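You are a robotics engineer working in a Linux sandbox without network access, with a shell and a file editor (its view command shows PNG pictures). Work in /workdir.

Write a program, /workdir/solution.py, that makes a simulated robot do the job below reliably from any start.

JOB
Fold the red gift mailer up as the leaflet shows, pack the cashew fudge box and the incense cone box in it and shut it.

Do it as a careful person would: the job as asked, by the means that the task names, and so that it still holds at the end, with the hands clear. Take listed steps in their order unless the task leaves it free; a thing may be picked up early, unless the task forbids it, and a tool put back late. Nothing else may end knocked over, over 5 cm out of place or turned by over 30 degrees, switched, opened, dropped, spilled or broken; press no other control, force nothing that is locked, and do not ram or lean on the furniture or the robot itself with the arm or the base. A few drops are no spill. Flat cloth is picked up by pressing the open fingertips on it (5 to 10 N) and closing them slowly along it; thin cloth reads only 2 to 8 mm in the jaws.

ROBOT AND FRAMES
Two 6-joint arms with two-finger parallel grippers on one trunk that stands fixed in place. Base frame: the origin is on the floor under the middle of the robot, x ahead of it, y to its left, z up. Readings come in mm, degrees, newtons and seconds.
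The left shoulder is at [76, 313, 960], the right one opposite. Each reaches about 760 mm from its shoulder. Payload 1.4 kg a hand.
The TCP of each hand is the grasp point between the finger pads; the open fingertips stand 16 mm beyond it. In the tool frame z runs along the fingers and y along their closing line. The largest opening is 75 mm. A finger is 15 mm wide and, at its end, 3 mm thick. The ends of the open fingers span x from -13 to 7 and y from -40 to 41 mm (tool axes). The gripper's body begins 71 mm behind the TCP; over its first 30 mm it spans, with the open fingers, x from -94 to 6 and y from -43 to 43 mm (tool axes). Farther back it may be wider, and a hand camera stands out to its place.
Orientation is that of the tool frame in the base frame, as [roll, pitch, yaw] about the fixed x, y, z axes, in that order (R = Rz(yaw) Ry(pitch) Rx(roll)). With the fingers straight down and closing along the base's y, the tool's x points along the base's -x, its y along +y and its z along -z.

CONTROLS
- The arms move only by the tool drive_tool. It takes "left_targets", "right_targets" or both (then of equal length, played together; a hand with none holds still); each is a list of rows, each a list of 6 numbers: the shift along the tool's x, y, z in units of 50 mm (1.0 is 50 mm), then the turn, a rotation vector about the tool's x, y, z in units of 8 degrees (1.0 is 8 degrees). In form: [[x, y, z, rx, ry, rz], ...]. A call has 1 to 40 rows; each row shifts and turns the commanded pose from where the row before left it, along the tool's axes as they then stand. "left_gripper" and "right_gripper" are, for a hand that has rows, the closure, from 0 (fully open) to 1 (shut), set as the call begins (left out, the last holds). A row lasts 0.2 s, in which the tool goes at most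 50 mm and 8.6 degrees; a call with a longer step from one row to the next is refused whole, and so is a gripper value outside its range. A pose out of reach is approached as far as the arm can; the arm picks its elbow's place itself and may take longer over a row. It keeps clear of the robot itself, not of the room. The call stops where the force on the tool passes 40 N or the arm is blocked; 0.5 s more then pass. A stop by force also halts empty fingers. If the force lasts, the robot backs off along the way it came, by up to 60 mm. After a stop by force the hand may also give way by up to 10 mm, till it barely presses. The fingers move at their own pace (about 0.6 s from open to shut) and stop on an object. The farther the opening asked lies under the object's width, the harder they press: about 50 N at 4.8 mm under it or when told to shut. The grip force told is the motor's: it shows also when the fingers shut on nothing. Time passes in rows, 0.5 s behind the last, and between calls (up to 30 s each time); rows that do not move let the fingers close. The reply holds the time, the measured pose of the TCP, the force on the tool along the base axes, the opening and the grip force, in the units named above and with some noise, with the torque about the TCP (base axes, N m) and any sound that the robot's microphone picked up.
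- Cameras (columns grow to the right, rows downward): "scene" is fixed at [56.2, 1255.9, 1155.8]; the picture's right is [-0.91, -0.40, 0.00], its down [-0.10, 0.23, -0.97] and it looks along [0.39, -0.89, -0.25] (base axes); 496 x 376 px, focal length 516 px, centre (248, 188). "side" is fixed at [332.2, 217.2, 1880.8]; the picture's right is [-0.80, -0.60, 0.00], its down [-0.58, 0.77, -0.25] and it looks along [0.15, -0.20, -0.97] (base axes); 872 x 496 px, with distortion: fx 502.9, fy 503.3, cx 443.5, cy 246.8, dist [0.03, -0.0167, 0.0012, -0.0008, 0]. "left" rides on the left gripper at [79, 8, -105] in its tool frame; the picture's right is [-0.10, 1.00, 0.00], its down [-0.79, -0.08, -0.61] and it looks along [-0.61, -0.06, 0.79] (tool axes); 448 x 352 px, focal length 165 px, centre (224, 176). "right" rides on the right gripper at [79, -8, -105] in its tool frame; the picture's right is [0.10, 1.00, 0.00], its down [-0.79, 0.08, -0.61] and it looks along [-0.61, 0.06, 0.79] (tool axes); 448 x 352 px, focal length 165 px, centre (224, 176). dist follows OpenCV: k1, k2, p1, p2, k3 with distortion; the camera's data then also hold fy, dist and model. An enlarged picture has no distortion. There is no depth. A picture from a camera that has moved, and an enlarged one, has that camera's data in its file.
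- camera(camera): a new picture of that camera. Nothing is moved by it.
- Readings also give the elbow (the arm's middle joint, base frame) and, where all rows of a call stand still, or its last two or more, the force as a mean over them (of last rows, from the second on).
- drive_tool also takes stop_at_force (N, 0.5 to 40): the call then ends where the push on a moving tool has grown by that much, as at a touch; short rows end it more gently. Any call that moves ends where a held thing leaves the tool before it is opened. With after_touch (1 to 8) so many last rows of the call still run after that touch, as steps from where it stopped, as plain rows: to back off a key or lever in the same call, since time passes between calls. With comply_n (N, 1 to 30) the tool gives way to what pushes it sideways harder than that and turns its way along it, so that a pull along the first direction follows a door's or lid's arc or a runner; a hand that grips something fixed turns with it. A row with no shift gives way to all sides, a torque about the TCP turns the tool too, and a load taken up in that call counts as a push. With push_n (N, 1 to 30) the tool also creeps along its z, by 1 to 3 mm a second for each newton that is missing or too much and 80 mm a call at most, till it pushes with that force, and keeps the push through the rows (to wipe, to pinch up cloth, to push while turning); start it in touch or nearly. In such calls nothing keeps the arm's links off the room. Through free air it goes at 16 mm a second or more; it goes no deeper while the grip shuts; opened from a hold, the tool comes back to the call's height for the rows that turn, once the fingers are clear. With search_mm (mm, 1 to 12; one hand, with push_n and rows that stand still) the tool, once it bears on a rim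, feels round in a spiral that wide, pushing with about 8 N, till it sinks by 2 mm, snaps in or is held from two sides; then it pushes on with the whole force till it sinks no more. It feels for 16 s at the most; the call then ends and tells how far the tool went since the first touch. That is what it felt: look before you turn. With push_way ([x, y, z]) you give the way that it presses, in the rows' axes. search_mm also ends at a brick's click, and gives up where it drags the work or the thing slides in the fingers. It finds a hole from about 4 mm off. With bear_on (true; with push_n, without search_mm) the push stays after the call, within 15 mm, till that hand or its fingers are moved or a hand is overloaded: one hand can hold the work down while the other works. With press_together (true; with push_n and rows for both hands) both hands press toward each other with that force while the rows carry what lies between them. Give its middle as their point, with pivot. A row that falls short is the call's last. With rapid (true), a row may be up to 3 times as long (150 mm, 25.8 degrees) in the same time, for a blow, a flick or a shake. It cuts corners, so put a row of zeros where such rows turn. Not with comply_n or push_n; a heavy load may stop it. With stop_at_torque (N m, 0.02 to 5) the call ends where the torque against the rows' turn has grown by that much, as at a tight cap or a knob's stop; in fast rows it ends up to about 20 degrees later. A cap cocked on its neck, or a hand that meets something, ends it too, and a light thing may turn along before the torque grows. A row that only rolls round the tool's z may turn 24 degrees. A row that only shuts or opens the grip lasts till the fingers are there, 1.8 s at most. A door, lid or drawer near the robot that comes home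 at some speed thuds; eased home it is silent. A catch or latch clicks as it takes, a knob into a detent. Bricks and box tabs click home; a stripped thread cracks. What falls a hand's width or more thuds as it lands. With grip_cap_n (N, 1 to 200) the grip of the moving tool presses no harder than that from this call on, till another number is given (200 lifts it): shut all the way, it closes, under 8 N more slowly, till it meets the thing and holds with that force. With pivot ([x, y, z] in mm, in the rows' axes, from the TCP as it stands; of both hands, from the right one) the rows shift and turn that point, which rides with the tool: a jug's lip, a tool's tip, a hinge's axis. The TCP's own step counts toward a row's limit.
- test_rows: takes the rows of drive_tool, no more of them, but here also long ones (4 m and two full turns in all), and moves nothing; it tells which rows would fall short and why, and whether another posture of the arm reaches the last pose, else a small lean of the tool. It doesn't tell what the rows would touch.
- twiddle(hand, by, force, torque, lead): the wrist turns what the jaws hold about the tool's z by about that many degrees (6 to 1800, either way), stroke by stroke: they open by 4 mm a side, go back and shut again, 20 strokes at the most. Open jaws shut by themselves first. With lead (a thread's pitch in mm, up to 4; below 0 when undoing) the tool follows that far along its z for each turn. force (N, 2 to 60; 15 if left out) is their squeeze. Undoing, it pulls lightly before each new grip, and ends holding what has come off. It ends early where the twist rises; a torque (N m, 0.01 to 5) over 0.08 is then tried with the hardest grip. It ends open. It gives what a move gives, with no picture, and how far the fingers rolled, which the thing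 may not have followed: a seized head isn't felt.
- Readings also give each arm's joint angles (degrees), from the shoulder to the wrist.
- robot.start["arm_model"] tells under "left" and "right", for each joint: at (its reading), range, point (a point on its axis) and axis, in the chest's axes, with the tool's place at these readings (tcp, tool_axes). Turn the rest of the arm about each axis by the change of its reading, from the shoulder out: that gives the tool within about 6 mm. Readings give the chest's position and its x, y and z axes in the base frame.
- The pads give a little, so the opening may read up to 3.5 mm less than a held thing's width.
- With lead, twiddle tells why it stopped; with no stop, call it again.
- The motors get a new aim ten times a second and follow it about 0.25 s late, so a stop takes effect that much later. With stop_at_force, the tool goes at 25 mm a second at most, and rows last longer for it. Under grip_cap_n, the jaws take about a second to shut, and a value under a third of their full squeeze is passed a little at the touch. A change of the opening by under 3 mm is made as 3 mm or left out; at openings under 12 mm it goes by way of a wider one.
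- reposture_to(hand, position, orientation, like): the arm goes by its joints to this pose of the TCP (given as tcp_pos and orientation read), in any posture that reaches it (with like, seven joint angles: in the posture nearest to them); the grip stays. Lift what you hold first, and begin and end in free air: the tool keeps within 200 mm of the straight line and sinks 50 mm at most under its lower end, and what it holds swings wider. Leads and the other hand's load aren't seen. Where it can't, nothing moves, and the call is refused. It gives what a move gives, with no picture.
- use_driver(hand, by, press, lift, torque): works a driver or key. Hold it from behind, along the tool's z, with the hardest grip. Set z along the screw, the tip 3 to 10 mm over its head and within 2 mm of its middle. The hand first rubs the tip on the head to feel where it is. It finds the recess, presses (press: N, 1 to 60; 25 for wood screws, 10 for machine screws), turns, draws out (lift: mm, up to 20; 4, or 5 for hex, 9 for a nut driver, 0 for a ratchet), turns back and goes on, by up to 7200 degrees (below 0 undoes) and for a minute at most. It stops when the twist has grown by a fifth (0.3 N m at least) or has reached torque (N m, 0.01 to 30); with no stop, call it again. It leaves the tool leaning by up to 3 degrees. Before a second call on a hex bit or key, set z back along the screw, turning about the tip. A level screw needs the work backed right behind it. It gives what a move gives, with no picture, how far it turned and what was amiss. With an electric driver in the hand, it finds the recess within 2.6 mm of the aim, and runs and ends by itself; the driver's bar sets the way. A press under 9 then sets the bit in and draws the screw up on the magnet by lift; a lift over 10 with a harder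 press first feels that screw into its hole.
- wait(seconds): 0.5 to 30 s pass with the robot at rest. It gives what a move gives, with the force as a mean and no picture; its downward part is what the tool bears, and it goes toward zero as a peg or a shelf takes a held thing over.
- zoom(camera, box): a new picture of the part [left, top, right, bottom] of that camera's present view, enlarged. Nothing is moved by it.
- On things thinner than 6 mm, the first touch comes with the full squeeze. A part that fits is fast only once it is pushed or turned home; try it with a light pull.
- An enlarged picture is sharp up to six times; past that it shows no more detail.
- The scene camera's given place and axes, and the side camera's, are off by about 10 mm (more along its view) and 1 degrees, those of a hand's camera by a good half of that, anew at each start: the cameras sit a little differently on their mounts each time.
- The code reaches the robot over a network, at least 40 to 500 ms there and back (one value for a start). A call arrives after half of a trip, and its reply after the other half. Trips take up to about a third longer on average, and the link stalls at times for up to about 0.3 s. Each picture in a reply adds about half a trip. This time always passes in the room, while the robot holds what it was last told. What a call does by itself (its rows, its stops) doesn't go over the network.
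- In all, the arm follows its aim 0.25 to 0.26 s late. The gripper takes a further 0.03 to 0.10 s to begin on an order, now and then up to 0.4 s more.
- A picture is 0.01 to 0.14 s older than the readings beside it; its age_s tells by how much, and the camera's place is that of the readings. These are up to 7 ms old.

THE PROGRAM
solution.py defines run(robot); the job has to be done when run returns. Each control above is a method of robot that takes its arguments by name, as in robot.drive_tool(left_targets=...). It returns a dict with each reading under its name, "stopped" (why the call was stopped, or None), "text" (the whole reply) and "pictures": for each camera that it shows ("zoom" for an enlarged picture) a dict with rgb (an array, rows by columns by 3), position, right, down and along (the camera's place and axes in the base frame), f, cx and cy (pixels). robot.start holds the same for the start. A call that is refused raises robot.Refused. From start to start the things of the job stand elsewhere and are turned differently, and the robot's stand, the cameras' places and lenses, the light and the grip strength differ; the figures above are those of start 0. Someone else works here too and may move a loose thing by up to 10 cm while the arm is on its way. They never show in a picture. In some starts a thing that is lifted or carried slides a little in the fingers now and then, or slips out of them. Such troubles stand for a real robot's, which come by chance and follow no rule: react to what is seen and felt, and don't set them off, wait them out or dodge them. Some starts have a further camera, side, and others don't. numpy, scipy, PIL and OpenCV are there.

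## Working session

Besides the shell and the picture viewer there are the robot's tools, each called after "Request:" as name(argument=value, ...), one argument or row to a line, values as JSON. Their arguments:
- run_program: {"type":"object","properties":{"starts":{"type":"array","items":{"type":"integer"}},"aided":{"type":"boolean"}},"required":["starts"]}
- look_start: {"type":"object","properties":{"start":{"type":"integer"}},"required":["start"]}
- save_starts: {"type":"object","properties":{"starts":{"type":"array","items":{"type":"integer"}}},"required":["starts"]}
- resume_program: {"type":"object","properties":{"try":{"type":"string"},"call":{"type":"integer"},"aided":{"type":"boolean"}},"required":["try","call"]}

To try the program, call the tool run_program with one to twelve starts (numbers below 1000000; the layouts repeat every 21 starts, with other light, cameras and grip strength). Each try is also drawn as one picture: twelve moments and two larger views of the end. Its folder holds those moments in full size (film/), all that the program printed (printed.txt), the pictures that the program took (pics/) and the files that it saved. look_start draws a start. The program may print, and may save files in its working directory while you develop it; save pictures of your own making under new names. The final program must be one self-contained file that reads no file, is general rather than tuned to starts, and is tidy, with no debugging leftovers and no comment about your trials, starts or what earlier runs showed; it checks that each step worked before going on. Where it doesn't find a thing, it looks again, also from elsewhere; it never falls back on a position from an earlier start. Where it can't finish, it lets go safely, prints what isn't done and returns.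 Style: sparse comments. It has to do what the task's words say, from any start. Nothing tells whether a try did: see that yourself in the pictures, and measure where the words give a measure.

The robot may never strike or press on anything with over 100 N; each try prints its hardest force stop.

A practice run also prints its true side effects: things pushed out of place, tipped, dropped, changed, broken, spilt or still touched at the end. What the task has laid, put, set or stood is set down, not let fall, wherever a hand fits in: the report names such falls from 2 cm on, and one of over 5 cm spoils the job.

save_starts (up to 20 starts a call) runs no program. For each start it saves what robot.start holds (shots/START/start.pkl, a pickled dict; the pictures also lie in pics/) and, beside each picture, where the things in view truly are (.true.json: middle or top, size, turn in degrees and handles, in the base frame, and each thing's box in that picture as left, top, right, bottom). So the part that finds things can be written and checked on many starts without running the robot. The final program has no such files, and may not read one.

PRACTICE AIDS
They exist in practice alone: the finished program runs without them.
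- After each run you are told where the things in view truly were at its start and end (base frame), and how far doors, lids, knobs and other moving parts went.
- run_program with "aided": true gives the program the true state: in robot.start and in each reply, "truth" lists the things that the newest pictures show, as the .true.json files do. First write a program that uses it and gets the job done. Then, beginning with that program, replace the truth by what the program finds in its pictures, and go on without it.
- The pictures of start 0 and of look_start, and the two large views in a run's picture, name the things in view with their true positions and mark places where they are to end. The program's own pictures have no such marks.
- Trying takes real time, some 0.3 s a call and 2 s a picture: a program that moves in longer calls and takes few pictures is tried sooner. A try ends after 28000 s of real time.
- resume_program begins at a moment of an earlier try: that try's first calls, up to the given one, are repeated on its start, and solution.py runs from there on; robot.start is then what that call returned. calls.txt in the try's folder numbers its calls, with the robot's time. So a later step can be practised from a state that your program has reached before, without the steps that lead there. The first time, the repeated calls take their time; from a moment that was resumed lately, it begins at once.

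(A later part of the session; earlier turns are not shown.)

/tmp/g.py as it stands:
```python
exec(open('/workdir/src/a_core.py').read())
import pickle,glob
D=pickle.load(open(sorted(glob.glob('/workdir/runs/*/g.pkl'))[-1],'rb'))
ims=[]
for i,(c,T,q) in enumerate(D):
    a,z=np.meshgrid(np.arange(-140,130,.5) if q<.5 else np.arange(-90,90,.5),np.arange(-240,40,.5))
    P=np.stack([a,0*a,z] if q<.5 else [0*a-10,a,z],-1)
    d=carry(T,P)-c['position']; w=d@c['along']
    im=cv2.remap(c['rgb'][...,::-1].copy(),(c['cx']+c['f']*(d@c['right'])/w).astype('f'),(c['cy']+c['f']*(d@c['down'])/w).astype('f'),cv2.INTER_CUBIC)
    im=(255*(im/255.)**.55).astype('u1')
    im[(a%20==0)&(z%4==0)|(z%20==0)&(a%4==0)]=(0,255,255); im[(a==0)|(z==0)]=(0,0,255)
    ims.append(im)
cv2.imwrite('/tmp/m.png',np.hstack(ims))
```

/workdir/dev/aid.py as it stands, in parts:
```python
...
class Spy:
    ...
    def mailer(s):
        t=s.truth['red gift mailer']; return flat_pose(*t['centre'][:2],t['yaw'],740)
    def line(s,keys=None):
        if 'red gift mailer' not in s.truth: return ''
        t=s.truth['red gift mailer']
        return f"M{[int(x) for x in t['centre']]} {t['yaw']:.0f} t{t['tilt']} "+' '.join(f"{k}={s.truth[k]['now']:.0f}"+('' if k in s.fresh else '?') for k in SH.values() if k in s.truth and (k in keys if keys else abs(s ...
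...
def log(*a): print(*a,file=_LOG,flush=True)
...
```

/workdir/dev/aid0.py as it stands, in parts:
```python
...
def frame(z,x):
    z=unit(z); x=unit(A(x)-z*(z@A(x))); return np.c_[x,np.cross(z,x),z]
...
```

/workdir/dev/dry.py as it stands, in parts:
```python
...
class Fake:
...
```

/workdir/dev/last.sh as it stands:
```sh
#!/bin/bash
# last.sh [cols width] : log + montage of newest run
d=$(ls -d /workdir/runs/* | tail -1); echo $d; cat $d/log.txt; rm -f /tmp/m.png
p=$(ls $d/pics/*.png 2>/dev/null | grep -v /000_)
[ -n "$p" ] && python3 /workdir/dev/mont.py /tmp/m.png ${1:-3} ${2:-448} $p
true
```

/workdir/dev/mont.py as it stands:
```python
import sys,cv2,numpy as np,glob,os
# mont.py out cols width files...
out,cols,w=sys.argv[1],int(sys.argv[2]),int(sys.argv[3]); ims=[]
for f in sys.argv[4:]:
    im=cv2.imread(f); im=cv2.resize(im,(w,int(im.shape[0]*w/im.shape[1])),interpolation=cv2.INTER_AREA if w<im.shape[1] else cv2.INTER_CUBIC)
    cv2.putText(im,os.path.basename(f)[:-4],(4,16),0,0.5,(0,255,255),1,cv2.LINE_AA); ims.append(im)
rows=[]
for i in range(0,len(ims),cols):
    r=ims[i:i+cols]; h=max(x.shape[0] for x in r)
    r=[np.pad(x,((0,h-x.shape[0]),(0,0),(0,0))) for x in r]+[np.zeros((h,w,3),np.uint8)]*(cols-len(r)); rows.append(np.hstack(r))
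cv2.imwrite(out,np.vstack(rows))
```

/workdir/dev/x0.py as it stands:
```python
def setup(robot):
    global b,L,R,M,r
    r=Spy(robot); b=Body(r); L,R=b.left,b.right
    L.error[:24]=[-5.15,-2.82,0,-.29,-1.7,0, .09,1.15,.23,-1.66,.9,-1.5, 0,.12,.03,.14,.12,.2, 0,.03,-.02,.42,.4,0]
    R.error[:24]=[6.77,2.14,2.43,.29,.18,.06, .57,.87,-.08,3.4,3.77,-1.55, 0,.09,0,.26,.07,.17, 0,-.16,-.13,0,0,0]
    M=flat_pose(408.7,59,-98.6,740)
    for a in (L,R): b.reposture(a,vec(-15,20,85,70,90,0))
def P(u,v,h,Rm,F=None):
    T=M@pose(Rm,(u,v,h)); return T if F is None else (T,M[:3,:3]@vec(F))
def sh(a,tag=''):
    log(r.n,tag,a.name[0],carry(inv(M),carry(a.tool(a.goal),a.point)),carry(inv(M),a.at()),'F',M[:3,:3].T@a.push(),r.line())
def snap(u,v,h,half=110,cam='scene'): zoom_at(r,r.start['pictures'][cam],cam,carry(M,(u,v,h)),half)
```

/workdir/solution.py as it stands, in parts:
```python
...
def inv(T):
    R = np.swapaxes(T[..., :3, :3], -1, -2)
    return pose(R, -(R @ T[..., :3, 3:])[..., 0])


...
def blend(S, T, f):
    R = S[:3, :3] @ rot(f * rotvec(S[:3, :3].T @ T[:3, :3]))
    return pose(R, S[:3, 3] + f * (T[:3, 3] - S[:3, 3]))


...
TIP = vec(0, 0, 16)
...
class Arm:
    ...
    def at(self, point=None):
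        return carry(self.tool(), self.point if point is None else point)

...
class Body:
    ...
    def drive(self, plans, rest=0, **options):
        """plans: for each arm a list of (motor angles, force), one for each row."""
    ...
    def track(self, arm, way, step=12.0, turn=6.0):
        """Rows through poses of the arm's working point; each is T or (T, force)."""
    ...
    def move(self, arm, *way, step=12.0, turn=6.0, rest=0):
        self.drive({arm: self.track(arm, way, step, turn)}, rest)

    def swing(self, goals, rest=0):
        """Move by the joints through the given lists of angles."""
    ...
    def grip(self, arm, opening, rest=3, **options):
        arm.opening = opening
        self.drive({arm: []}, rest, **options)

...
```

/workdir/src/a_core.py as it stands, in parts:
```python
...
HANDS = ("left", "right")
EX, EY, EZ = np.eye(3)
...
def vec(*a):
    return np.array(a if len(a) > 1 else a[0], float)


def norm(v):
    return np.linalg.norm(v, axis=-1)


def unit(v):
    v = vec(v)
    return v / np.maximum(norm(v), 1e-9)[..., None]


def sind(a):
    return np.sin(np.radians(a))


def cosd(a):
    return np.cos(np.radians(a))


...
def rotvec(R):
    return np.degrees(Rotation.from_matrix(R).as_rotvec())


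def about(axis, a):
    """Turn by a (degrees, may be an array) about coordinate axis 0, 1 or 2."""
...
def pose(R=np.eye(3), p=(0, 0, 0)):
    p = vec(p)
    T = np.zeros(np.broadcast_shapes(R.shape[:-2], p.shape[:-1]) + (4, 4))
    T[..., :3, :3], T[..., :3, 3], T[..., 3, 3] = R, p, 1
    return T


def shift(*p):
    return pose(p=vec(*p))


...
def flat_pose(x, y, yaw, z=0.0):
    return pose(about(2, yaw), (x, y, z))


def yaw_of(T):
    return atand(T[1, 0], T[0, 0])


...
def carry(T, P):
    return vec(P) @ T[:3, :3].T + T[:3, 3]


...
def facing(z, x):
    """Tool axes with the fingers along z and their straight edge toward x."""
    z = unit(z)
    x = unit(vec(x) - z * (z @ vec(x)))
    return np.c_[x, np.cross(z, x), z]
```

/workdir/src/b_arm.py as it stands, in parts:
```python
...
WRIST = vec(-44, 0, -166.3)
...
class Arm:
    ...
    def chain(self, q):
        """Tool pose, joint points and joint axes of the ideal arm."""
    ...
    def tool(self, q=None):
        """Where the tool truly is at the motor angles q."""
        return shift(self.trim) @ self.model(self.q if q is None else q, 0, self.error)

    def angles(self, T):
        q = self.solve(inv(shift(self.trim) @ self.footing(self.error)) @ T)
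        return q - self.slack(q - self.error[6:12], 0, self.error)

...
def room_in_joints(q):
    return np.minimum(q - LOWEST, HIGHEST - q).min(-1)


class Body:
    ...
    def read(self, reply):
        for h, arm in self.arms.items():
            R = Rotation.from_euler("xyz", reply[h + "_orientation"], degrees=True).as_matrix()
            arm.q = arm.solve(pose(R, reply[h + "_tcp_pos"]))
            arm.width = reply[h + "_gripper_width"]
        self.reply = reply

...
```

Request:
run_program(
  starts=[1002],
  aided=true,
)

```text
start 1002: the program ran to its end; ended at 23 s after 12 calls; force stops 0; side effects: none; picture: runs/017_start1002/film.png
truly, at the start (base frame, mm): red gift mailer middle [409.0, 59.0, 741.0], turned -99.0 degrees; cashew fudge box middle [378.0, -343.0, 753.0], turned -124.0 degrees; red gift mailer inside top [413.0, 58.0, 743.0], turned -99.0 degrees; incense cone box middle [456.0, -393.0, 752.0], turned -119.0 degrees; red gift mailer left inner wall middle [439.0, 261.0, 741.0], turned to 0.0 degrees (shut 90.0, open 0.0); red gift mailer left front ear middle [337.0, 199.0, 741.0], turned to -0.0 degrees (shut 90.0, open 0.0); red gift mailer left wall top middle [434.0, 227.0, 741.0], turned to 0.0 degrees (shut 90.0, open 0.0); red gift mailer left outer wall middle [429.0, 192.0, 741.0], turned to 0.0 degrees (shut 90.0, open 0.0); gold gift tray middle [416.0, -367.0, 746.0], turned -122.0 degrees; red gift mailer left back ear middle [519.0, 171.0, 741.0], turned to 0.0 degrees (shut 90.0, open 0.0); red gift mailer front wall middle [317.0, 73.0, 741.0], turned to 0.0 degrees (shut 90.0, open 0.0)
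truly, at the end (base frame, mm): red gift mailer middle [409.0, 59.0, 741.0], turned -99.0 degrees; cashew fudge box middle [378.0, -343.0, 753.0], turned -124.0 degrees; red gift mailer inside top [413.0, 58.0, 743.0], turned -99.0 degrees; incense cone box middle [456.0, -393.0, 752.0], turned -119.0 degrees; gold gift tray middle [416.0, -367.0, 746.0], turned -122.0 degrees; red gift mailer left inner wall middle [439.0, 261.0, 741.0], turned to 0.0 degrees (shut 90.0, open 0.0); red gift mailer left wall top middle [434.0, 227.0, 741.0], turned to 0.0 degrees (shut 90.0, open 0.0); red gift mailer left front ear middle [337.0, 199.0, 741.0], turned to -0.0 degrees (shut 90.0, open 0.0); red gift mailer left outer wall middle [429.0, 192.0, 741.0], turned to 0.0 degrees (shut 90.0, open 0.0); red gift mailer right inner wall middle [378.0, -143.0, 741.0], turned to 0.0 degrees (shut 90.0, open 0.0); red gift mailer right wall top middle [383.0, -109.0, 741.0], turned to 0.0 degrees (shut 90.0, open 0.0); red gift mailer left back ear middle [519.0, 171.0, 741.0], turned to 0.0 degrees (shut 90.0, open 0.0); red gift mailer right outer wall middle [388.0, -74.0, 741.0], turned to 0.0 degrees (shut 90.0, open 0.0); red gift mailer right back ear middle [480.0, -81.0, 741.0], turned to 0.0 degrees (shut 90.0, open 0.0); teal t-shirt middle [661.0, -452.0, 772.0], its own corners (two of the hem, then the upper outer ends) [[665.0, -531.0, 741.0], [657.0, -459.0, 741.0], [759.0, -403.0, 741.0], [584.0, -507.0, 741.0]], the middle of its top edge [683.0, -368.0, 745.0], 20% lying open; red gift mailer right front ear middle [299.0, -53.0, 741.0], turned to -0.0 degrees (shut 90.0, open 0.0)
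truly, parts that move: red gift mailer left inner wall turns from 90 (shut) to 0 (open) degrees: 0 at the start, 0 to 0 on the way, 0 at the end; red gift mailer left front ear turns from 90 (shut) to 0 (open) degrees: -0 at the start, -0 to -0 on the way, -0 at the end; red gift mailer left wall top turns from 90 (shut) to 0 (open) degrees: 0 at the start, 0 to 0 on the way, 0 at the end; red gift mailer left outer wall turns from 90 (shut) to 0 (open) degrees: 0 at the start, 0 to 0 on the way, 0 at the end; red gift mailer left back ear turns from 90 (shut) to 0 (open) degrees: 0 at the start, 0 to 0 on the way, 0 at the end; red gift mailer front wall turns from 90 (shut) to 0 (open) degrees: 0 at the start, 0 to 0 on the way, 0 at the end; red gift mailer left lid wing turns from 90 (shut) to 0 (open) degrees: 0 at the start, 0 to 0 on the way, 0 at the end; red gift mailer back wall turns from 90 (shut) to 0 (open) degrees: -0 at the start, -0 to -0 on the way, -0 at the end
```

```bash
cd /workdir && python3 /tmp/g.py
```

```text
(no output)
```

View /tmp/m.png

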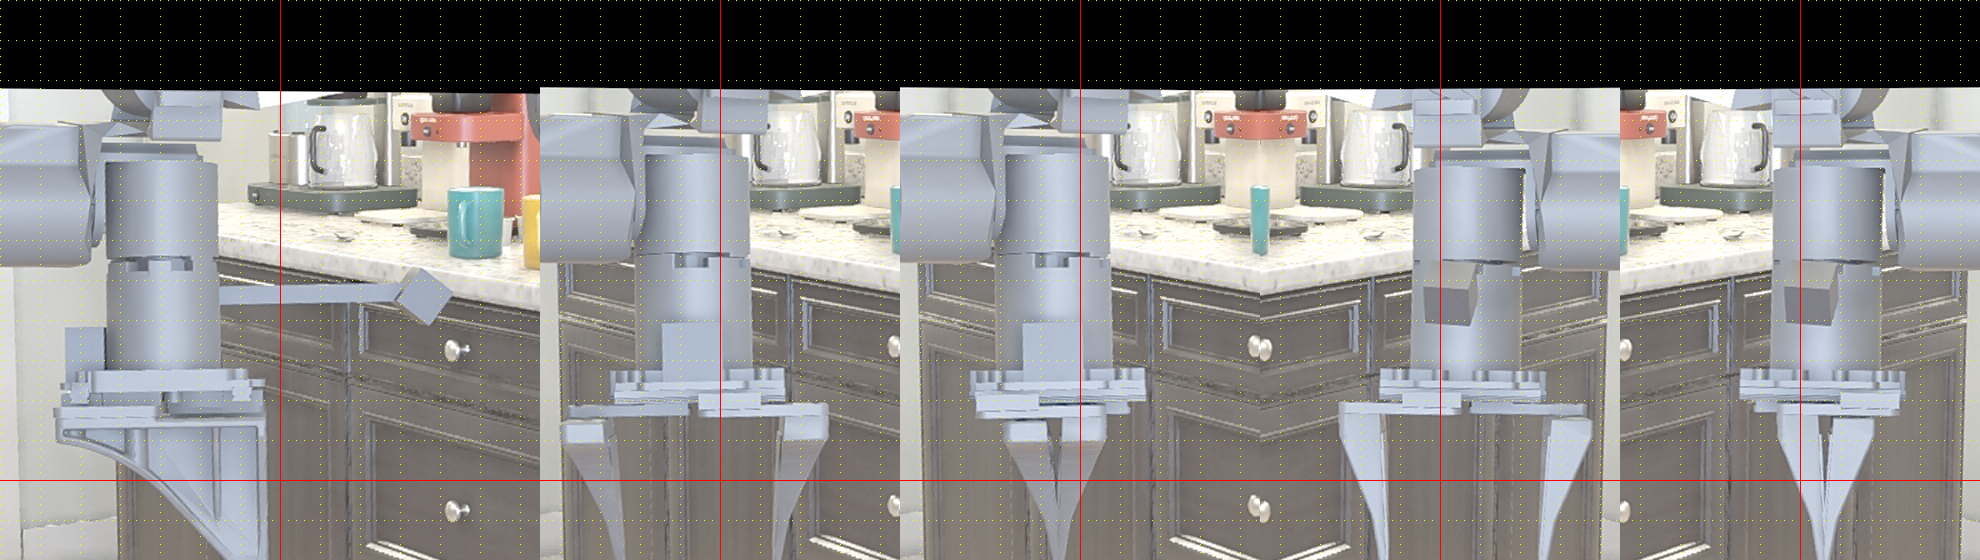

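```bash
cd /workdir && cat > src/c_shape.py <<'EOF'


# ------------------------------------------------------------------ shapes

CARD = 3.0
SIDES = {"L": -1, "R": 1}
WALLS = {"F": -1, "B": 1}


def cut_blank():
    """Panels as (parent, hinge point, hinge axis, outline); x runs along the box and y toward the lid."""
    def mirrored(half):
        return half + [(-x, y) for x, y in half[::-1]]

    ear = [(100.5, 65.3), (154, 65.3), (157.8, 69), (157.8, 106.3), (133, 120.3), (100.5, 122.3)]
    wing = [(92.8, 127.6), (100.2, 128.3), (109.5, 131.9), (118.5, 138.7), (128.5, 149.3), (138.6, 164.1),
            (146.3, 177.8), (146.3, 218.3), (92.8, 237.3)]
    cuts = {
        "base": (None, (0, 0), (1, 0), mirrored([(103.2, -61.5), (103.2, 61.5)])),
        "F": ("base", (0, -61.5), (-1, 0),
              mirrored([(3, -114.5), (8, -118), (10.5, -124.5), (100.5, -124.5), (100.5, -61.5)])),
        "B": ("base", (0, 61.5), (1, 0), mirrored([(100.5, 61.5), (100.5, 124.6)])),
        "lid": ("B", (0, 124.6), (1, 0), mirrored([(92.8, 124.6), (92.8, 244.1)])),
        "tuck": ("lid", (0, 244.1), (1, 0),
                 mirrored([(87.8, 244.1), (87.8, 279), (86.2, 287.4), (81.4, 294.4), (74.4, 299.2), (66, 300.8)]))}
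    for n, s in SIDES.items():
        for name, parent, hinge, outline in (
                ("earF", "F", 99.9, vec(ear) * (1, -1)), ("earB", "B", 99.9, ear), ("wing", "lid", 92, wing),
                ("outer", "base", 103.2, [(103.2, -62), (166.3, -63), (166.3, 63), (103.2, 62)]),
                ("top", "outer" + n, 166.3, [(166.3, -59), (173.2, -58.7), (173.2, 58.7), (166.3, 59)]),
                ("inner", "top" + n, 173.2, [(173.2, -58.7), (234.8, -56), (234.8, 56), (173.2, 58.7)])):
            cuts[name + n] = (parent, (s * hinge, 0), (0, -s), vec(outline) * (s, 1))
    panels = {}
    for name, (parent, hinge, axis, outline) in cuts.items():
        outline = vec(outline)
        outline = outline[::int(np.sign(cv2.contourArea(np.float32(outline), True)))]
        panels[name] = (parent, vec(*hinge, 0), vec(*axis, 0), np.c_[outline, np.zeros(len(outline))])
    return panels


PANELS = cut_blank()
CREASES = list(PANELS)[1:]


def panel_poses(folds, place=np.eye(4)):
    poses = {None: place @ shift(0, 0, CARD / 2)}
    for name, (parent, hinge, axis, _) in PANELS.items():
        R = about(int(axis[1] != 0), axis.sum() * folds.get(name, 0))
        poses[name] = poses[parent] @ pose(R, hinge - R @ hinge)
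    return poses


def block(xs, ys, zs):
    return vec([(x, y, z) for x in xs for y in ys for z in zs])


def rod(a, b, radius):
    R = facing(b - a, (.3, .5, .8))
    ring = radius * about(2, np.arange(0, 360, 45))[:, :, 0] @ R.T
    return np.r_[a + ring, b + ring]


def hand_parts(opening):
    """Corners of the convex parts of a hand, in the tool's frame."""
    cuts = [(16, -7, 3), (-6, -25, 5.5), (-27, -50, 13), (-46, -96, 22), (-65, -96, 23)]
    parts = [np.concatenate([block((x, 7), (s * opening / 2, s * (opening / 2 + y)), [z]) for z, x, y in pair])
             for s in (-1, 1) for pair in zip(cuts, cuts[1:])]
    return parts + [block((-95, 7), (-43, 43), (-60, -82)), block((-93, -70), (-15, 15), (-82, -104)),
                    block((-15, 70), (-12, 12), (-124, -110)), block((68, 102), (-20, 20), (-133, -96))]


def arm_parts(arm, q, opening):
    T = arm.tool(q)
    ideal, P, X = arm.chain(q)
    wrist = carry(T, WRIST)
    swivel = T[:3, :3] @ ideal[:3, :3].T @ X[4] * arm.side
    return [carry(T, part) for part in hand_parts(opening)] + [
        rod(carry(T, (-44, 0, -82)), carry(T, (-44, 0, -195)), 31), rod(wrist + 30 * swivel, wrist + 98 * swivel, 35),
        rod(wrist + 45 * swivel, P[3], 28), rod(P[3] - 36 * X[3], P[3] + 36 * X[3], 35),
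        rod(P[3], P[2] + 60 * np.cross(unit(P[3] - P[2]), X[2]), 32), rod(P[2], P[1], 42)]
EOF
cat > dev/geo.py <<'EOF'
from scipy.spatial import ConvexHull
import pickle
np.set_printoptions(precision=1, suppress=True, linewidth=220)
def arms():
    st=pickle.load(open('/workdir/shots/0/start.pkl','rb'))
    return [Arm(h,st['arm_model'][h],np.round(st['chest position'])) for h in HANDS]
def _dots():
    D={}
    for k,(_,_,_,o) in PANELS.items():
        e=np.concatenate([np.linspace(a,b,int(norm(b-a)/2)+2)[:-1] for a,b in zip(o,np.roll(o,-1,0))])
        g=[(x,y,0) for x in np.arange(o[:,0].min()+2,o[:,0].max(),4) for y in np.arange(o[:,1].min()+2,o[:,1].max(),4) if cv2.pointPolygonTest(np.float32(o[:,:2]),(x,y),False)>0]
        D[k]=np.r_[e,vec(g)]
    return D
DOTS=_dots()
PN=['f0','f1','f2','f3']*2+['plate','lump','stalk','cam','motor','j5','link4','j4','fore','upper']
def gaps(parts,folds,M,lim=25):
    """{panel:(gap,part)} under lim, and table"""
    Ps=panel_poses(folds,M); out={}
    W={k:carry(Ps[k],d) for k,d in DOTS.items()}
    for n,p in zip(PN,parts):
        t=p[:,2].min()-M[2,3]
        if t<out.get('table',(lim,))[0]: out['table']=(round(t,1),n)
        lo,hi=p.min(0)-lim,p.max(0)+lim; E=None
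        for k,w in W.items():
            w=w[((w>lo)&(w<hi)).all(1)]
            if not len(w): continue
            if E is None: E=np.unique(ConvexHull(p).equations.round(4),axis=0)
            g=(w@E[:,:3].T+E[:,3]).max(1).min()-1.5
            if g<out.get(k,(lim,))[0]: out[k]=(round(g,1),n)
    return out
_DIRS=unit(np.random.default_rng(0).normal(size=(1500,3)))
def apart(A,B):
    a=np.array([(p@_DIRS.T).min(0) for p in A]); b=np.array([(p@_DIRS.T).max(0) for p in B])
    g=(a[:,None]-b[None]).max(2); i,j=np.unravel_index(g.argmin(),g.shape); return round(g.min()),PN[i],PN[j]
def draw(partsets,folds,M,eye=(1,.6,.8),size=400,span=620,centre=None):
    R=facing(-vec(eye),np.cross(-vec(eye),(0,0,1)) if abs(eye[2])<50 else (0,-1,0)); c=M[:3,3]+(0,0,90) if centre is None else centre
    im=np.full((size,size,3),235,'u1'); zb=np.full((size,size),1e9); yy,xx=np.mgrid[:size,:size]
    def face(p,col):
        d=(p-c)@R*size/span; d[:,:2]+=size/2; n=unit(np.cross(d,np.roll(d,-1,0)).sum(0))
        if abs(n[2])<.02: n[2]=.02
        m=np.zeros((size,size),'u1'); cv2.fillPoly(m,[np.int32(d[:,:2]*8)],1,shift=3)
        if len(p)>3: cv2.polylines(m,[np.int32(d[:,:2]*8)],True,2,shift=3)
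        I=np.nonzero(m); z=np.clip(d[0,2]-((xx[I]-d[0,0])*n[0]+(yy[I]-d[0,1])*n[1])/n[2],d[:,2].min(),d[:,2].max()); ok=z<zb[I]; I=(I[0][ok],I[1][ok])
        zb[I]=z[ok]; im[I]=vec(col)*(.45+.55*abs(n@unit((.4,.5,.8))))*np.where(m[I]==2,.4,1)[:,None]
    Ps=panel_poses(folds,M)
    for k,v in PANELS.items(): face(carry(Ps[k],v[3]),(70,70,240))
    for parts,col in zip(partsets,((220,160,90),(110,200,110))):
        for p in parts:
            for s in ConvexHull(p).simplices: face(p[s],col)
    return im
def sheet(ims,cols=4,f='/tmp/m.png'):
    ims=ims+[0*ims[0]]*(-len(ims)%cols); cv2.imwrite(f,np.vstack([np.hstack(ims[i:i+cols]) for i in range(0,len(ims),cols)]))
EOF
cat > dev/lib.py <<'EOF'
import glob
for _f in sorted(glob.glob('/workdir/src/*.py'))+['/workdir/dev/geo.py']: exec(compile(open(_f).read(),_f,'exec'))
L,R=arms()
EOF
sed -i "s/'wL'/'wingL'/;s/'wR'/'wingR'/;s/'eFL'/'earFL'/;s/'eFR'/'earFR'/;s/'eBL'/'earBL'/;s/'eBR'/'earBR'/;s/'oL'/'outerL'/;s/'oR'/'outerR'/;s/'tL'/'topL'/;s/'tR'/'topR'/;s/'iL'/'innerL'/;s/'iR'/'innerR'/" dev/aid.py
cat > /tmp/t.py <<'EOF'
exec(open('/workdir/dev/lib.py').read())
M=flat_pose(410,220,-45,740); f=dict(F=90,B=88,earFL=90,earBL=90)
qL=L.angles(M@pose(facing((0,0,-1),(0,-1,0)),(-70,-25,41))); qR=R.angles(M@pose(facing((-.3,.4,-1),(-1,0,0)),(70,0,19)))
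A,B=arm_parts(L,qL,60),arm_parts(R,qR,0)
print(qL,qR,gaps(A,f,M),gaps(B,f,M),apart(A,B))
sheet([draw([A,B],f,M,e) for e in ((-1,-.5,.8),(0,0,99),(1,-1,.3))],3)
EOF
python3 /tmp/t.py
```

```text
[  3.1  25.4 122.4  31.8  90.   48.1] [41.2 85.2 21.4 51.8 72.9 86.4] {'table': (np.float64(25.0), 'f0'), 'base': (np.float64(22.0), 'f0'), 'lid': (np.float64(-11.8), 'j5'), 'B': (np.float64(16.4), 'f2'), 'earFL': (np.float64(-1.3), 'f0'), 'earBL': (np.float64(1.0), 'f1'), 'outerL': (np.float64(22.0), 'f0'), 'wingL': (np.float64(-7.6), 'f3'), 'tuck': (np.float64(-28.9), 'j5')} {'table': (np.float64(1.8), 'f0'), 'base': (np.float64(-0.5), 'f0'), 'outerR': (np.float64(11.9), 'f1'), 'F': (np.float64(-4.3), 'plate'), 'earFR': (np.float64(-3.5), 'plate'), 'topR': (np.float64(21.2), 'f2'), 'innerR': (np.float64(21.2), 'f2'), 'wingR': (np.float64(12.8), 'j5')} (27, 'plate', 'cam')
```

View /tmp/m.png

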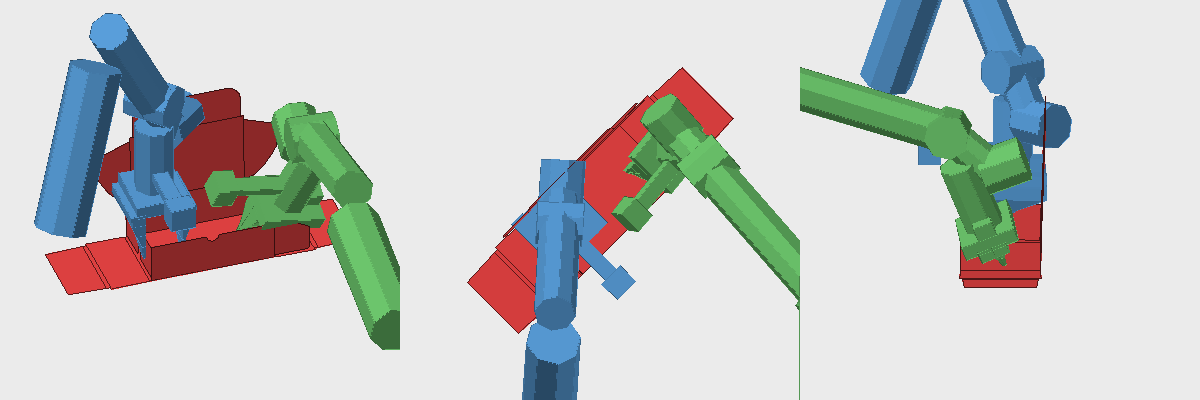

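```bash
cd /workdir && sed -i 's/(round(t,1),n)/(round(t),n)/; s/(round(g,1),n)/(round(g),n)/' dev/geo.py && cat > /tmp/t.py <<'EOF'
exec(open('/workdir/dev/lib.py').read())
def lidgrip(M,f,ang,flip,u=-72,v=222):
    d=vec(sind(ang),-cosd(ang),0); return panel_poses(f,M)['lid']@pose(facing(d,flip*np.cross(EZ,d)),(u,v,0))@shift(0,0,-8)
for M in (flat_pose(430,170,-15,740),flat_pose(420,220,-45,740),flat_pose(450,200,10,740)):
  for ang in (35,50,65):
    for flip in (1,-1):
        S=[dict(B=b,lid=l) for b,l in((22,3),(60,0),(90,0),(120,0),(155,0),(90,-60))]
        Q=[L.angles(lidgrip(M,f,ang,flip)) for f in S]
        print(round(yaw_of(M)),ang,flip,[round(room_in_joints(q)) for q in Q],[gaps(arm_parts(L,q,40 if i==0 else 3),{},M,60).get('table',(99,))[0] for i,q in enumerate(Q)])
EOF
python3 /tmp/t.py
```

```text
-15 35 1 [-5, -37, -58, -53, -18, -22] [24, 99, 99, 99, 31, 99]
-15 35 -1 [9, 41, 35, 38, 16, 19] [41, 99, 99, 99, 52, 99]
-15 50 1 [-28, -51, -59, -64, -58, -56] [12, 99, 99, 99, 18, 99]
-15 50 -1 [10, 31, 19, 21, 10, 13] [41, 99, 99, 99, 46, 99]
-15 65 1 [-41, -61, -61, -49, -23, -31] [1, 99, 99, 99, 6, 47]
-15 65 -1 [8, 14, 3, 4, 13, 15] [28, 99, 99, 99, 31, 99]
-45 35 1 [-56, 7, -2, -11, -67, -29] [99, 99, 99, 99, 31, 99]
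-45 35 -1 [-107, 2, 50, 14, -2, -43] [99, 99, 99, 99, 52, 99]
-45 50 1 [-42, 7, -1, -5, -191, -12] [44, 99, 99, 99, 18, 55]
-45 50 -1 [-78, 18, 40, 3, -51, -39] [99, 99, 99, 99, 46, 99]
-45 65 1 [-17, 0, -6, -5, -84, 7] [-19, 99, 99, 99, 6, 37]
-45 65 -1 [-43, 15, 26, -6, -91, -7] [99, 99, 99, 99, 31, 99]
10 35 1 [-36, -59, -38, -18, -2, -57] [24, 99, 99, 99, 21, 99]
10 35 -1 [14, 25, 35, 39, -19, 20] [41, 99, 99, 99, 46, 99]
10 50 1 [-47, -46, -39, -27, -2, -25] [12, 99, 99, 99, 11, 99]
10 50 -1 [12, 8, 20, 30, 9, 6] [41, 99, 99, 99, 46, 99]
10 65 1 [-61, -50, -45, -49, -42, -76] [1, 99, 99, 99, 6, 47]
10 65 -1 [-15, -7, 5, 23, 4, -17] [28, 99, 99, 99, 31, 99]
```

```bash
cd /workdir && cat > dev/x1.py <<'EOF'
def down(arm,p,roll=0,extra=0):
    out=unit((p-arm.root)*(1,1,0)); t=np.clip((norm((p-arm.root)[:2])-470)/5,0,35)+extra
    return pose(facing(out*sind(t)-EZ*cosd(t),-out)@about(2,roll),p)
def drag(M0,M1,pts):
    arms=(L,R); F=np.linspace(0,1,9)
    path={a:vec([carry(blend(M0,M1,f),(*p,3)) for f in F]) for a,p in zip(arms,pts)}
    for a in arms: a.opening=0; a.point=TIP
    b.drive({a:b.track(a,[down(a,path[a][0]+(0,0,60))],30) for a in arms})
    b.drive({a:b.track(a,[down(a,path[a][0]+(0,0,8)),(down(a,path[a][0]),vec(0,0,-4))],8) for a in arms})
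    b.drive({a:b.track(a,[(down(a,p),vec(0,0,-4)+2*unit(d)) for p,d in zip(path[a],np.gradient(path[a],axis=0))],100,100) for a in arms},1)
    sh(L,'drag'); sh(R)
    b.drive({a:b.track(a,[(down(a,a.at()),vec(0,0,-2)),down(a,a.at()+(0,0,70))],20) for a in arms})
def newM():
    global M
    r.camera(camera='side'); M=r.mailer(); log(r.line())
EOF
sed -i 's/    M=flat_pose(408.7/    R.trim=vec(0,0,-8)\n    M=flat_pose(408.7/' dev/x0.py
cat src/*.py dev/aid.py dev/x0.py dev/x1.py - > solution.py <<'EOF'
def run(robot):
    global M
    setup(robot)
    M1=flat_pose(420,110,-57,740); M2=flat_pose(430,170,-15,740)
    drag(M,M1,((-135,0),(135,0))); newM()
    if norm(M[:3,3]-M1[:3,3])>45: M=M1
    drag(M,M2,((-60,160),(70,-90))); newM()
    if norm(M[:3,3]-M2[:3,3])>45: M=M2
    H=down(R,carry(M,(30,-35,3)),-90,15)
    b.move(R,shift(0,0,50)@H,step=30); b.move(R,H,(H,vec(0,0,-5)),(H,M[:3,:3]@(0,1.5,-12)),step=5); sh(R)
    def Rl(t): return facing([0,-sind(t),-cosd(t)],[-1,0,0])
    U=-30
    b.move(L,P(U,314,60,Rl(0)),step=30); b.move(L,P(U,312,10,Rl(-3)),step=8)
    b.move(L,P(U,312,0,Rl(-3),(0,0,-2)),step=3); sh(L)
    b.move(L,P(U,297,0,Rl(-3),(0,-1,-2)),step=2); sh(L)
    b.move(L,P(U,297,0,Rl(0),(0,-3,-1)),step=2); sh(L)
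    e=carry(inv(M),L.at())-(U,300.8,1.5)
    def end(a,dv=0): return carry(panel_poses(dict(B=a,lid=min(.7*a,30),tuck=min(.25*a,9)))['tuck'],(U,300.8-dv,0))+e
    for a in (3,8,15,25,35,45,58):
        p=end(a,max(a-25,0)/2); d=unit(vec(U,61.5,0)-p)
        b.move(L,P(*p,Rl(min(a,20)),d*(2 if a<20 else 1 if a<40 else 0)),step=8); sh(L)
    b.move(L,P(U,330,210,Rl(0)),step=20); sh(L); newM()
    def lidgrip(f,back=0,ang=40):
        d=vec(sind(ang),-cosd(ang),0); return panel_poses(f,M)['lid']@pose(facing(d,-np.cross(EZ,d)),(-70,218,0))@shift(0,0,-back)
    f={k:r.truth[k]['now'] for k in('B','lid')}
    if f['B']==60: f=dict(B=22,lid=3)
    if f['B']<10: return
    L.opening=40
    b.swing({L:[L.angles(shift(0,0,80)@lidgrip(f,50))]})
    b.move(L,lidgrip(f,50),lidgrip(f),step=8); r.camera(camera='left'); snap(0,100,60,220)
    b.grip(L,0); sh(L,f'w {L.width}')
    for B in (45,70,90,115):
        b.move(L,lidgrip(dict(B=B-12,lid=0)),(lidgrip(dict(B=B,lid=0)),M[:3,:3]@vec(0,-sind(B),cosd(B))*1.5)); sh(L)
    b.move(R,(H,vec(0,0,-3)),shift(-20,-40,20)@H,shift(-50,-230,50)@H,step=20)
    for B in (135,155,120,90):
        b.move(L,(lidgrip(dict(B=B,lid=0)),M[:3,:3]@vec(0,-sind(B),cosd(B))*(2 if B>130 else 0))); sh(L)
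    for l in (-20,-40,-60,-75,-40):
        b.move(L,lidgrip(dict(B=95,lid=l))); sh(L)
    b.grip(L,40); b.move(L,lidgrip(dict(B=95,lid=l),70)); newM(); snap(0,100,60,220)
EOF
python3 dev/dry.py 2>&1 | tail -12
```

```text
  File "/workdir/dev/dry.py", line 28, in <module>
    g['run'](Fake()); print('dry ok')
    ~~~~~~~~^^^^^^^^
  File "/workdir/solution.py", line 508, in run
    b.move(L,P(*p,Rl(min(a,20)),d*(2 if a<20 else 1 if a<40 else 0)),step=8); sh(L)
    ~~~~~~^^^^^^^^^^^^^^^^^^^^^^^^^^^^^^^^^^^^^^^^^^^^^^^^^^^^^^^^^^^^^^^^^^
  File "/workdir/solution.py", line 321, in move
    self.drive({arm: self.track(arm, way, step, turn)}, rest)
                     ~~~~~~~~~~^^^^^^^^^^^^^^^^^^^^^^
  File "/workdir/solution.py", line 317, in track
    raise Failed(f"a move is beyond the {arm.name} arm's reach")
<run_path>.Failed: a move is beyond the left arm's reach
```

```bash
cd /workdir && sed -i 's/def Rl(t): return facing(\[0,-sind(t),-cosd(t)\],\[-1,0,0\])/def Rl(t): return facing([max(t,0)\/40,-sind(t),-cosd(t)],[-1,0,0])/; s/P(U,330,210,Rl(0))/P(U,330,210,Rl(15))/' solution.py; python3 dev/dry.py 2>&1 | tail -9
```

```text
  File "/workdir/solution.py", line 509, in run
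    b.move(L,P(U,330,210,Rl(15)),step=20); sh(L); newM()
    ~~~~~~^^^^^^^^^^^^^^^^^^^^^^^^^^^^^^^
  File "/workdir/solution.py", line 321, in move
    self.drive({arm: self.track(arm, way, step, turn)}, rest)
                     ~~~~~~~~~~^^^^^^^^^^^^^^^^^^^^^^
  File "/workdir/solution.py", line 317, in track
    raise Failed(f"a move is beyond the {arm.name} arm's reach")
<run_path>.Failed: a move is beyond the left arm's reach
```

```bash
cd /workdir && python3 - <<'EOF'
s=open('dev/dry.py').read()
s=s.replace("g['run'](Fake()); print('dry ok')","""try: g['run'](Fake()); print('dry ok')
except Exception as e:
    import traceback; tb=e.__traceback__
    while tb.tb_next:
        tb=tb.tb_next; print(tb.tb_lineno,open('/workdir/solution.py').readlines()[tb.tb_lineno-1].strip()[:130] if 'solution' in tb.tb_frame.f_code.co_filename else '')
    print(repr(e)); q=tb.tb_frame.f_locals.get('q')
    if q is not None and np.ndim(q)==2: m=g['room_in_joints'](q); print(m.argmin(),len(q),q[m.argmin()])""")
open('dev/dry.py','w').write(s)
EOF
sed -i 's/P(U,330,210,Rl(15))/P(U,310,190,facing([.6,-.1,-1],[-1,0,0]))/' solution.py; python3 dev/dry.py 2>&1 | tail -9
```

```text
517 b.move(L,lidgrip(f,50),lidgrip(f),step=8); r.camera(camera='left'); snap(0,100,60,220)
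321 self.drive({arm: self.track(arm, way, step, turn)}, rest)
317 raise Failed(f"a move is beyond the {arm.name} arm's reach")
Failed("a move is beyond the left arm's reach")
51 59 [   8.5   92.8 -299.4  141.    49.7  -88.6]
```

```bash
cd /workdir && sed -i "s/if f\['B'\]==60: f=dict(B=22,lid=3)/if f['B']==60: f=dict(B=22,lid=3); M=M2/" solution.py; python3 dev/dry.py 2>&1 | tail -9
```

```text
517 b.move(L,lidgrip(f,50),lidgrip(f),step=8); r.camera(camera='left'); snap(0,100,60,220)
321 self.drive({arm: self.track(arm, way, step, turn)}, rest)
317 raise Failed(f"a move is beyond the {arm.name} arm's reach")
Failed("a move is beyond the left arm's reach")
0 17 [-43.5  52.4  74.3  91.1  24.3 -53.9]
```

```bash
cd /workdir && sed -i "s/back=0,ang=40/back=0,ang=50/; s/lidgrip(f,50)/lidgrip(f,42)/g" solution.py; python3 dev/dry.py 2>&1 | tail -9
```

```text
dry ok
```

Request:
run_program(
  starts=[1002],
  aided=true,
)

```text
start 1002: the program crashed; ended at 32 s after 14 calls; force stops 0; side effects: gift box is still touched; picture: runs/018_start1002/film.png
truly, at the start (base frame, mm): red gift mailer middle [409.0, 59.0, 741.0], turned -99.0 degrees; cashew fudge box middle [378.0, -343.0, 753.0], turned -124.0 degrees; red gift mailer inside top [413.0, 58.0, 743.0], turned -99.0 degrees; incense cone box middle [456.0, -393.0, 752.0], turned -119.0 degrees; red gift mailer left inner wall middle [439.0, 261.0, 741.0], turned to 0.0 degrees (shut 90.0, open 0.0); red gift mailer left front ear middle [337.0, 199.0, 741.0], turned to -0.0 degrees (shut 90.0, open 0.0); red gift mailer left wall top middle [434.0, 227.0, 741.0], turned to 0.0 degrees (shut 90.0, open 0.0); red gift mailer left outer wall middle [429.0, 192.0, 741.0],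 turned to 0.0 degrees (shut 90.0, open 0.0); gold gift tray middle [416.0, -367.0, 746.0], turned -122.0 degrees; red gift mailer left back ear middle [519.0, 171.0, 741.0], turned to 0.0 degrees (shut 90.0, open 0.0); red gift mailer front wall middle [317.0, 73.0, 741.0], turned to 0.0 degrees (shut 90.0, open 0.0)
truly, at the end (base frame, mm): red gift mailer middle [450.0, 131.0, 741.0], turned -61.0 degrees; cashew fudge box middle [378.0, -343.0, 753.0], turned -124.0 degrees; red gift mailer inside top [454.0, 133.0, 743.0], turned -61.0 degrees; incense cone box middle [456.0, -393.0, 752.0], turned -119.0 degrees; red gift mailer front wall middle [369.0, 86.0, 742.0], turned to 0.1 degrees (shut 90.0, open 0.0); red gift mailer right front ear middle [432.0, -25.0, 742.0], turned to 0.1 degrees (shut 90.0, open 0.0); red gift mailer left inner wall middle [352.0, 310.0, 742.0], turned to -0.0 degrees (shut 90.0, open 0.0); red gift mailer right outer wall middle [516.0, 13.0, 742.0], turned to 0.0 degrees (shut 90.0, open 0.0); red gift mailer left wall top middle [368.0, 280.0, 742.0], turned to 0.0 degrees (shut 90.0, open 0.0); red gift mailer left back ear middle [469.0, 287.0, 742.0], turned to 0.1 degrees (shut 90.0, open 0.0); red gift mailer left outer wall middle [385.0, 249.0, 742.0], turned to 0.0 degrees (shut 90.0, open 0.0); red gift mailer right wall top middle [533.0, -17.0, 742.0], turned to 0.1 degrees (shut 90.0, open 0.0); red gift mailer back wall middle [532.0, 176.0, 741.0], turned to -0.0 degrees (shut 90.0, open 0.0); red gift mailer right back ear middle [592.0, 64.0, 742.0], turned to 0.0 degrees (shut 90.0, open 0.0); red gift mailer left front ear middle [309.0, 198.0, 742.0], turned to 0.0 degrees (shut 90.0, open 0.0); red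 gift mailer right inner wall middle [549.0, -47.0, 742.0], turned to -0.0 degrees (shut 90.0, open 0.0)
truly, parts that move: red gift mailer left inner wall turns from 90 (shut) to 0 (open) degrees: 0 at the start, 0 to 0 on the way, -0 at the end; red gift mailer left front ear turns from 90 (shut) to 0 (open) degrees: -0 at the start, -0 to -0 on the way, 0 at the end; red gift mailer left wall top turns from 90 (shut) to 0 (open) degrees: 0 at the start, 0 to 0.1 on the way, 0 at the end; red gift mailer left outer wall turns from 90 (shut) to 0 (open) degrees: 0 at the start, 0 to 0 on the way, 0 at the end; red gift mailer left back ear turns from 90 (shut) to 0 (open) degrees: 0 at the start, 0 to 0.1 on the way, 0.1 at the end; red gift mailer front wall turns from 90 (shut) to 0 (open) degrees: 0 at the start, 0 to 0.1 on the way, 0.1 at the end; red gift mailer left lid wing turns from 90 (shut) to 0 (open) degrees: 0 at the start, 0 to 0 on the way, 0 at the end; red gift mailer back wall turns from 90 (shut) to 0 (open) degrees: -0 at the start, -0 to -0 on the way, -0 at the end
Traceback (most recent call last):
  File "solution.py", line 500, in run
    b.move(L,P(U,314,60,Rl(0)),step=30); b.move(L,P(U,312,10,Rl(-3)),step=8)
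    ~~~~~~^^^^^^^^^^^^^^^^^^^^^^^^^^^^^
  File "solution.py", line 321, in move
    self.drive({arm: self.track(arm, way, step, turn)}, rest)
                     ~~~~~~~~~~^^^^^^^^^^^^^^^^^^^^^^
  File "solution.py", line 317, in track
    raise Failed(f"a move is beyond the {arm.name} arm's reach")
<run_path>.Failed: a move is beyond the left arm's reach
```

```bash
cd /workdir && dev/last.sh
```

```text
/workdir/runs/018_start1002
5 drag l [-153.1  -86.1    3. ] [-153.   -89.5    2.8] F [ 0.1 -1.8 -3.4] M[428, 100, 742] -76 t0 
5  r [48.9 93.1  3. ] [59.5 81.  10.5] F [ -4.1   3.4 -10.5] M[428, 100, 742] -76 t0 
M[428, 101, 742] -76 t0 
10 drag l [-235.5   43.7    3. ] [-237.6   38.9   -0.3] F [-0.7 -1.3 -2.2] M[450, 131, 742] -61 t0 
10  r [46.2 36.2  2.9] [50.4 16.7 13. ] F [-2.2  5.1 -8.4] M[450, 131, 742] -61 t0 
M[450, 131, 742] -61 t0 
14  r [ 30.  -35.1   2.9] [ 29.3 -38.4   5.7] F [  0.1   2.2 -12.1] M[450, 131, 741] -61 t0 
```

```bash
cd /workdir && cat > /tmp/t.py <<'EOF'
exec(open('/workdir/dev/lib.py').read())
ims=[]
for s in (0,1,2,3,21,22,1002,15):
    st=pickle.load(open(f'/workdir/shots/{s}/start.pkl','rb')); col=[]
    for h in HANDS:
        c=st['pictures'][h]; T=pose(Rotation.from_euler('xyz',st[h+'_orientation'],degrees=True).as_matrix(),st[h+'_tcp_pos'])
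        C=inv(T)@pose(np.c_[c['right'],c['down'],c['along']],c['position'])
        print(s,h,C[:3,3],rotvec(C[:3,:3]),c['f'],c['cx'],c['cy'],c['rgb'].shape,[k for k in c if k not in('rgb','position','right','down','along','f','cx','cy')])
        im=cv2.resize(c['rgb'][...,::-1],None,fx=1.5,fy=1.5)
        for p in ((7,37.5,16),(7,-37.5,16),(7,60,-57),(7,-60,-57)):
            d=carry(inv(C),p); x=(d[:2]/d[2]*c['f']+(c['cx'],c['cy']))*1.5; cv2.circle(im,(int(x[0]),int(x[1])),2,(0,255,0),-1)
        col.append(im[200:480,126:546])
    ims.append(np.vstack(col))
sheet(ims,4)
EOF
python3 /tmp/t.py
```

```text
0 left [  78.     8.  -105.6] [-28.4 -31.3  91.8] 164.7 224.0 176.0 (352, 448, 3) ['age_s']
0 right [  78.    -7.2 -105.8] [-30.5 -27.6  81.2] 164.7 224.0 176.0 (352, 448, 3) ['age_s']
1 left [  78.4    8.2 -105.7] [-28.4 -31.4  91.8] 164.7 224.0 176.0 (352, 448, 3) ['age_s']
1 right [  78.    -7.  -105.8] [-30.5 -27.7  81.1] 164.7 224.0 176.0 (352, 448, 3) ['age_s']
2 left [  78.5    8.2 -105.7] [-28.4 -31.3  91.7] 164.7 224.0 176.0 (352, 448, 3) ['age_s']
2 right [  78.2   -6.9 -105.5] [-30.6 -27.7  81.1] 164.7 224.0 176.0 (352, 448, 3) ['age_s']
3 left [  78.3    8.2 -105.7] [-28.4 -31.3  91.8] 164.7 224.0 176.0 (352, 448, 3) ['age_s']
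3 right [  78.4   -7.1 -105.3] [-30.5 -27.7  81.1] 164.7 224.0 176.0 (352, 448, 3) ['age_s']
21 left [  78.7    8.4 -105.6] [-28.4 -31.3  91.8] 164.7 224.0 176.0 (352, 448, 3) ['age_s']
21 right [  78.2   -6.9 -105.8] [-30.6 -27.6  81.1] 164.7 224.0 176.0 (352, 448, 3) ['age_s']
22 left [  78.     8.2 -105.7] [-28.4 -31.3  91.8] 164.7 224.0 176.0 (352, 448, 3) ['age_s']
22 right [  78.6   -7.  -105.6] [-30.6 -27.6  81.2] 164.7 224.0 176.0 (352, 448, 3) ['age_s']
1002 left [  78.2    8.2 -105.5] [-28.5 -31.4  91.8] 164.7 224.0 176.0 (352, 448, 3) ['age_s']
1002 right [  78.2   -7.1 -105.5] [-30.5 -27.6  81. ] 164.7 224.0 176.0 (352, 448, 3) ['age_s']
15 left [  78.2    8.4 -105.6] [-28.5 -31.2  91.8] 164.7 224.0 176.0 (352, 448, 3) ['age_s']
15 right [  78.2   -6.8 -105.9] [-30.6 -27.6  81. ] 164.7 224.0 176.0 (352, 448, 3) ['age_s']
```

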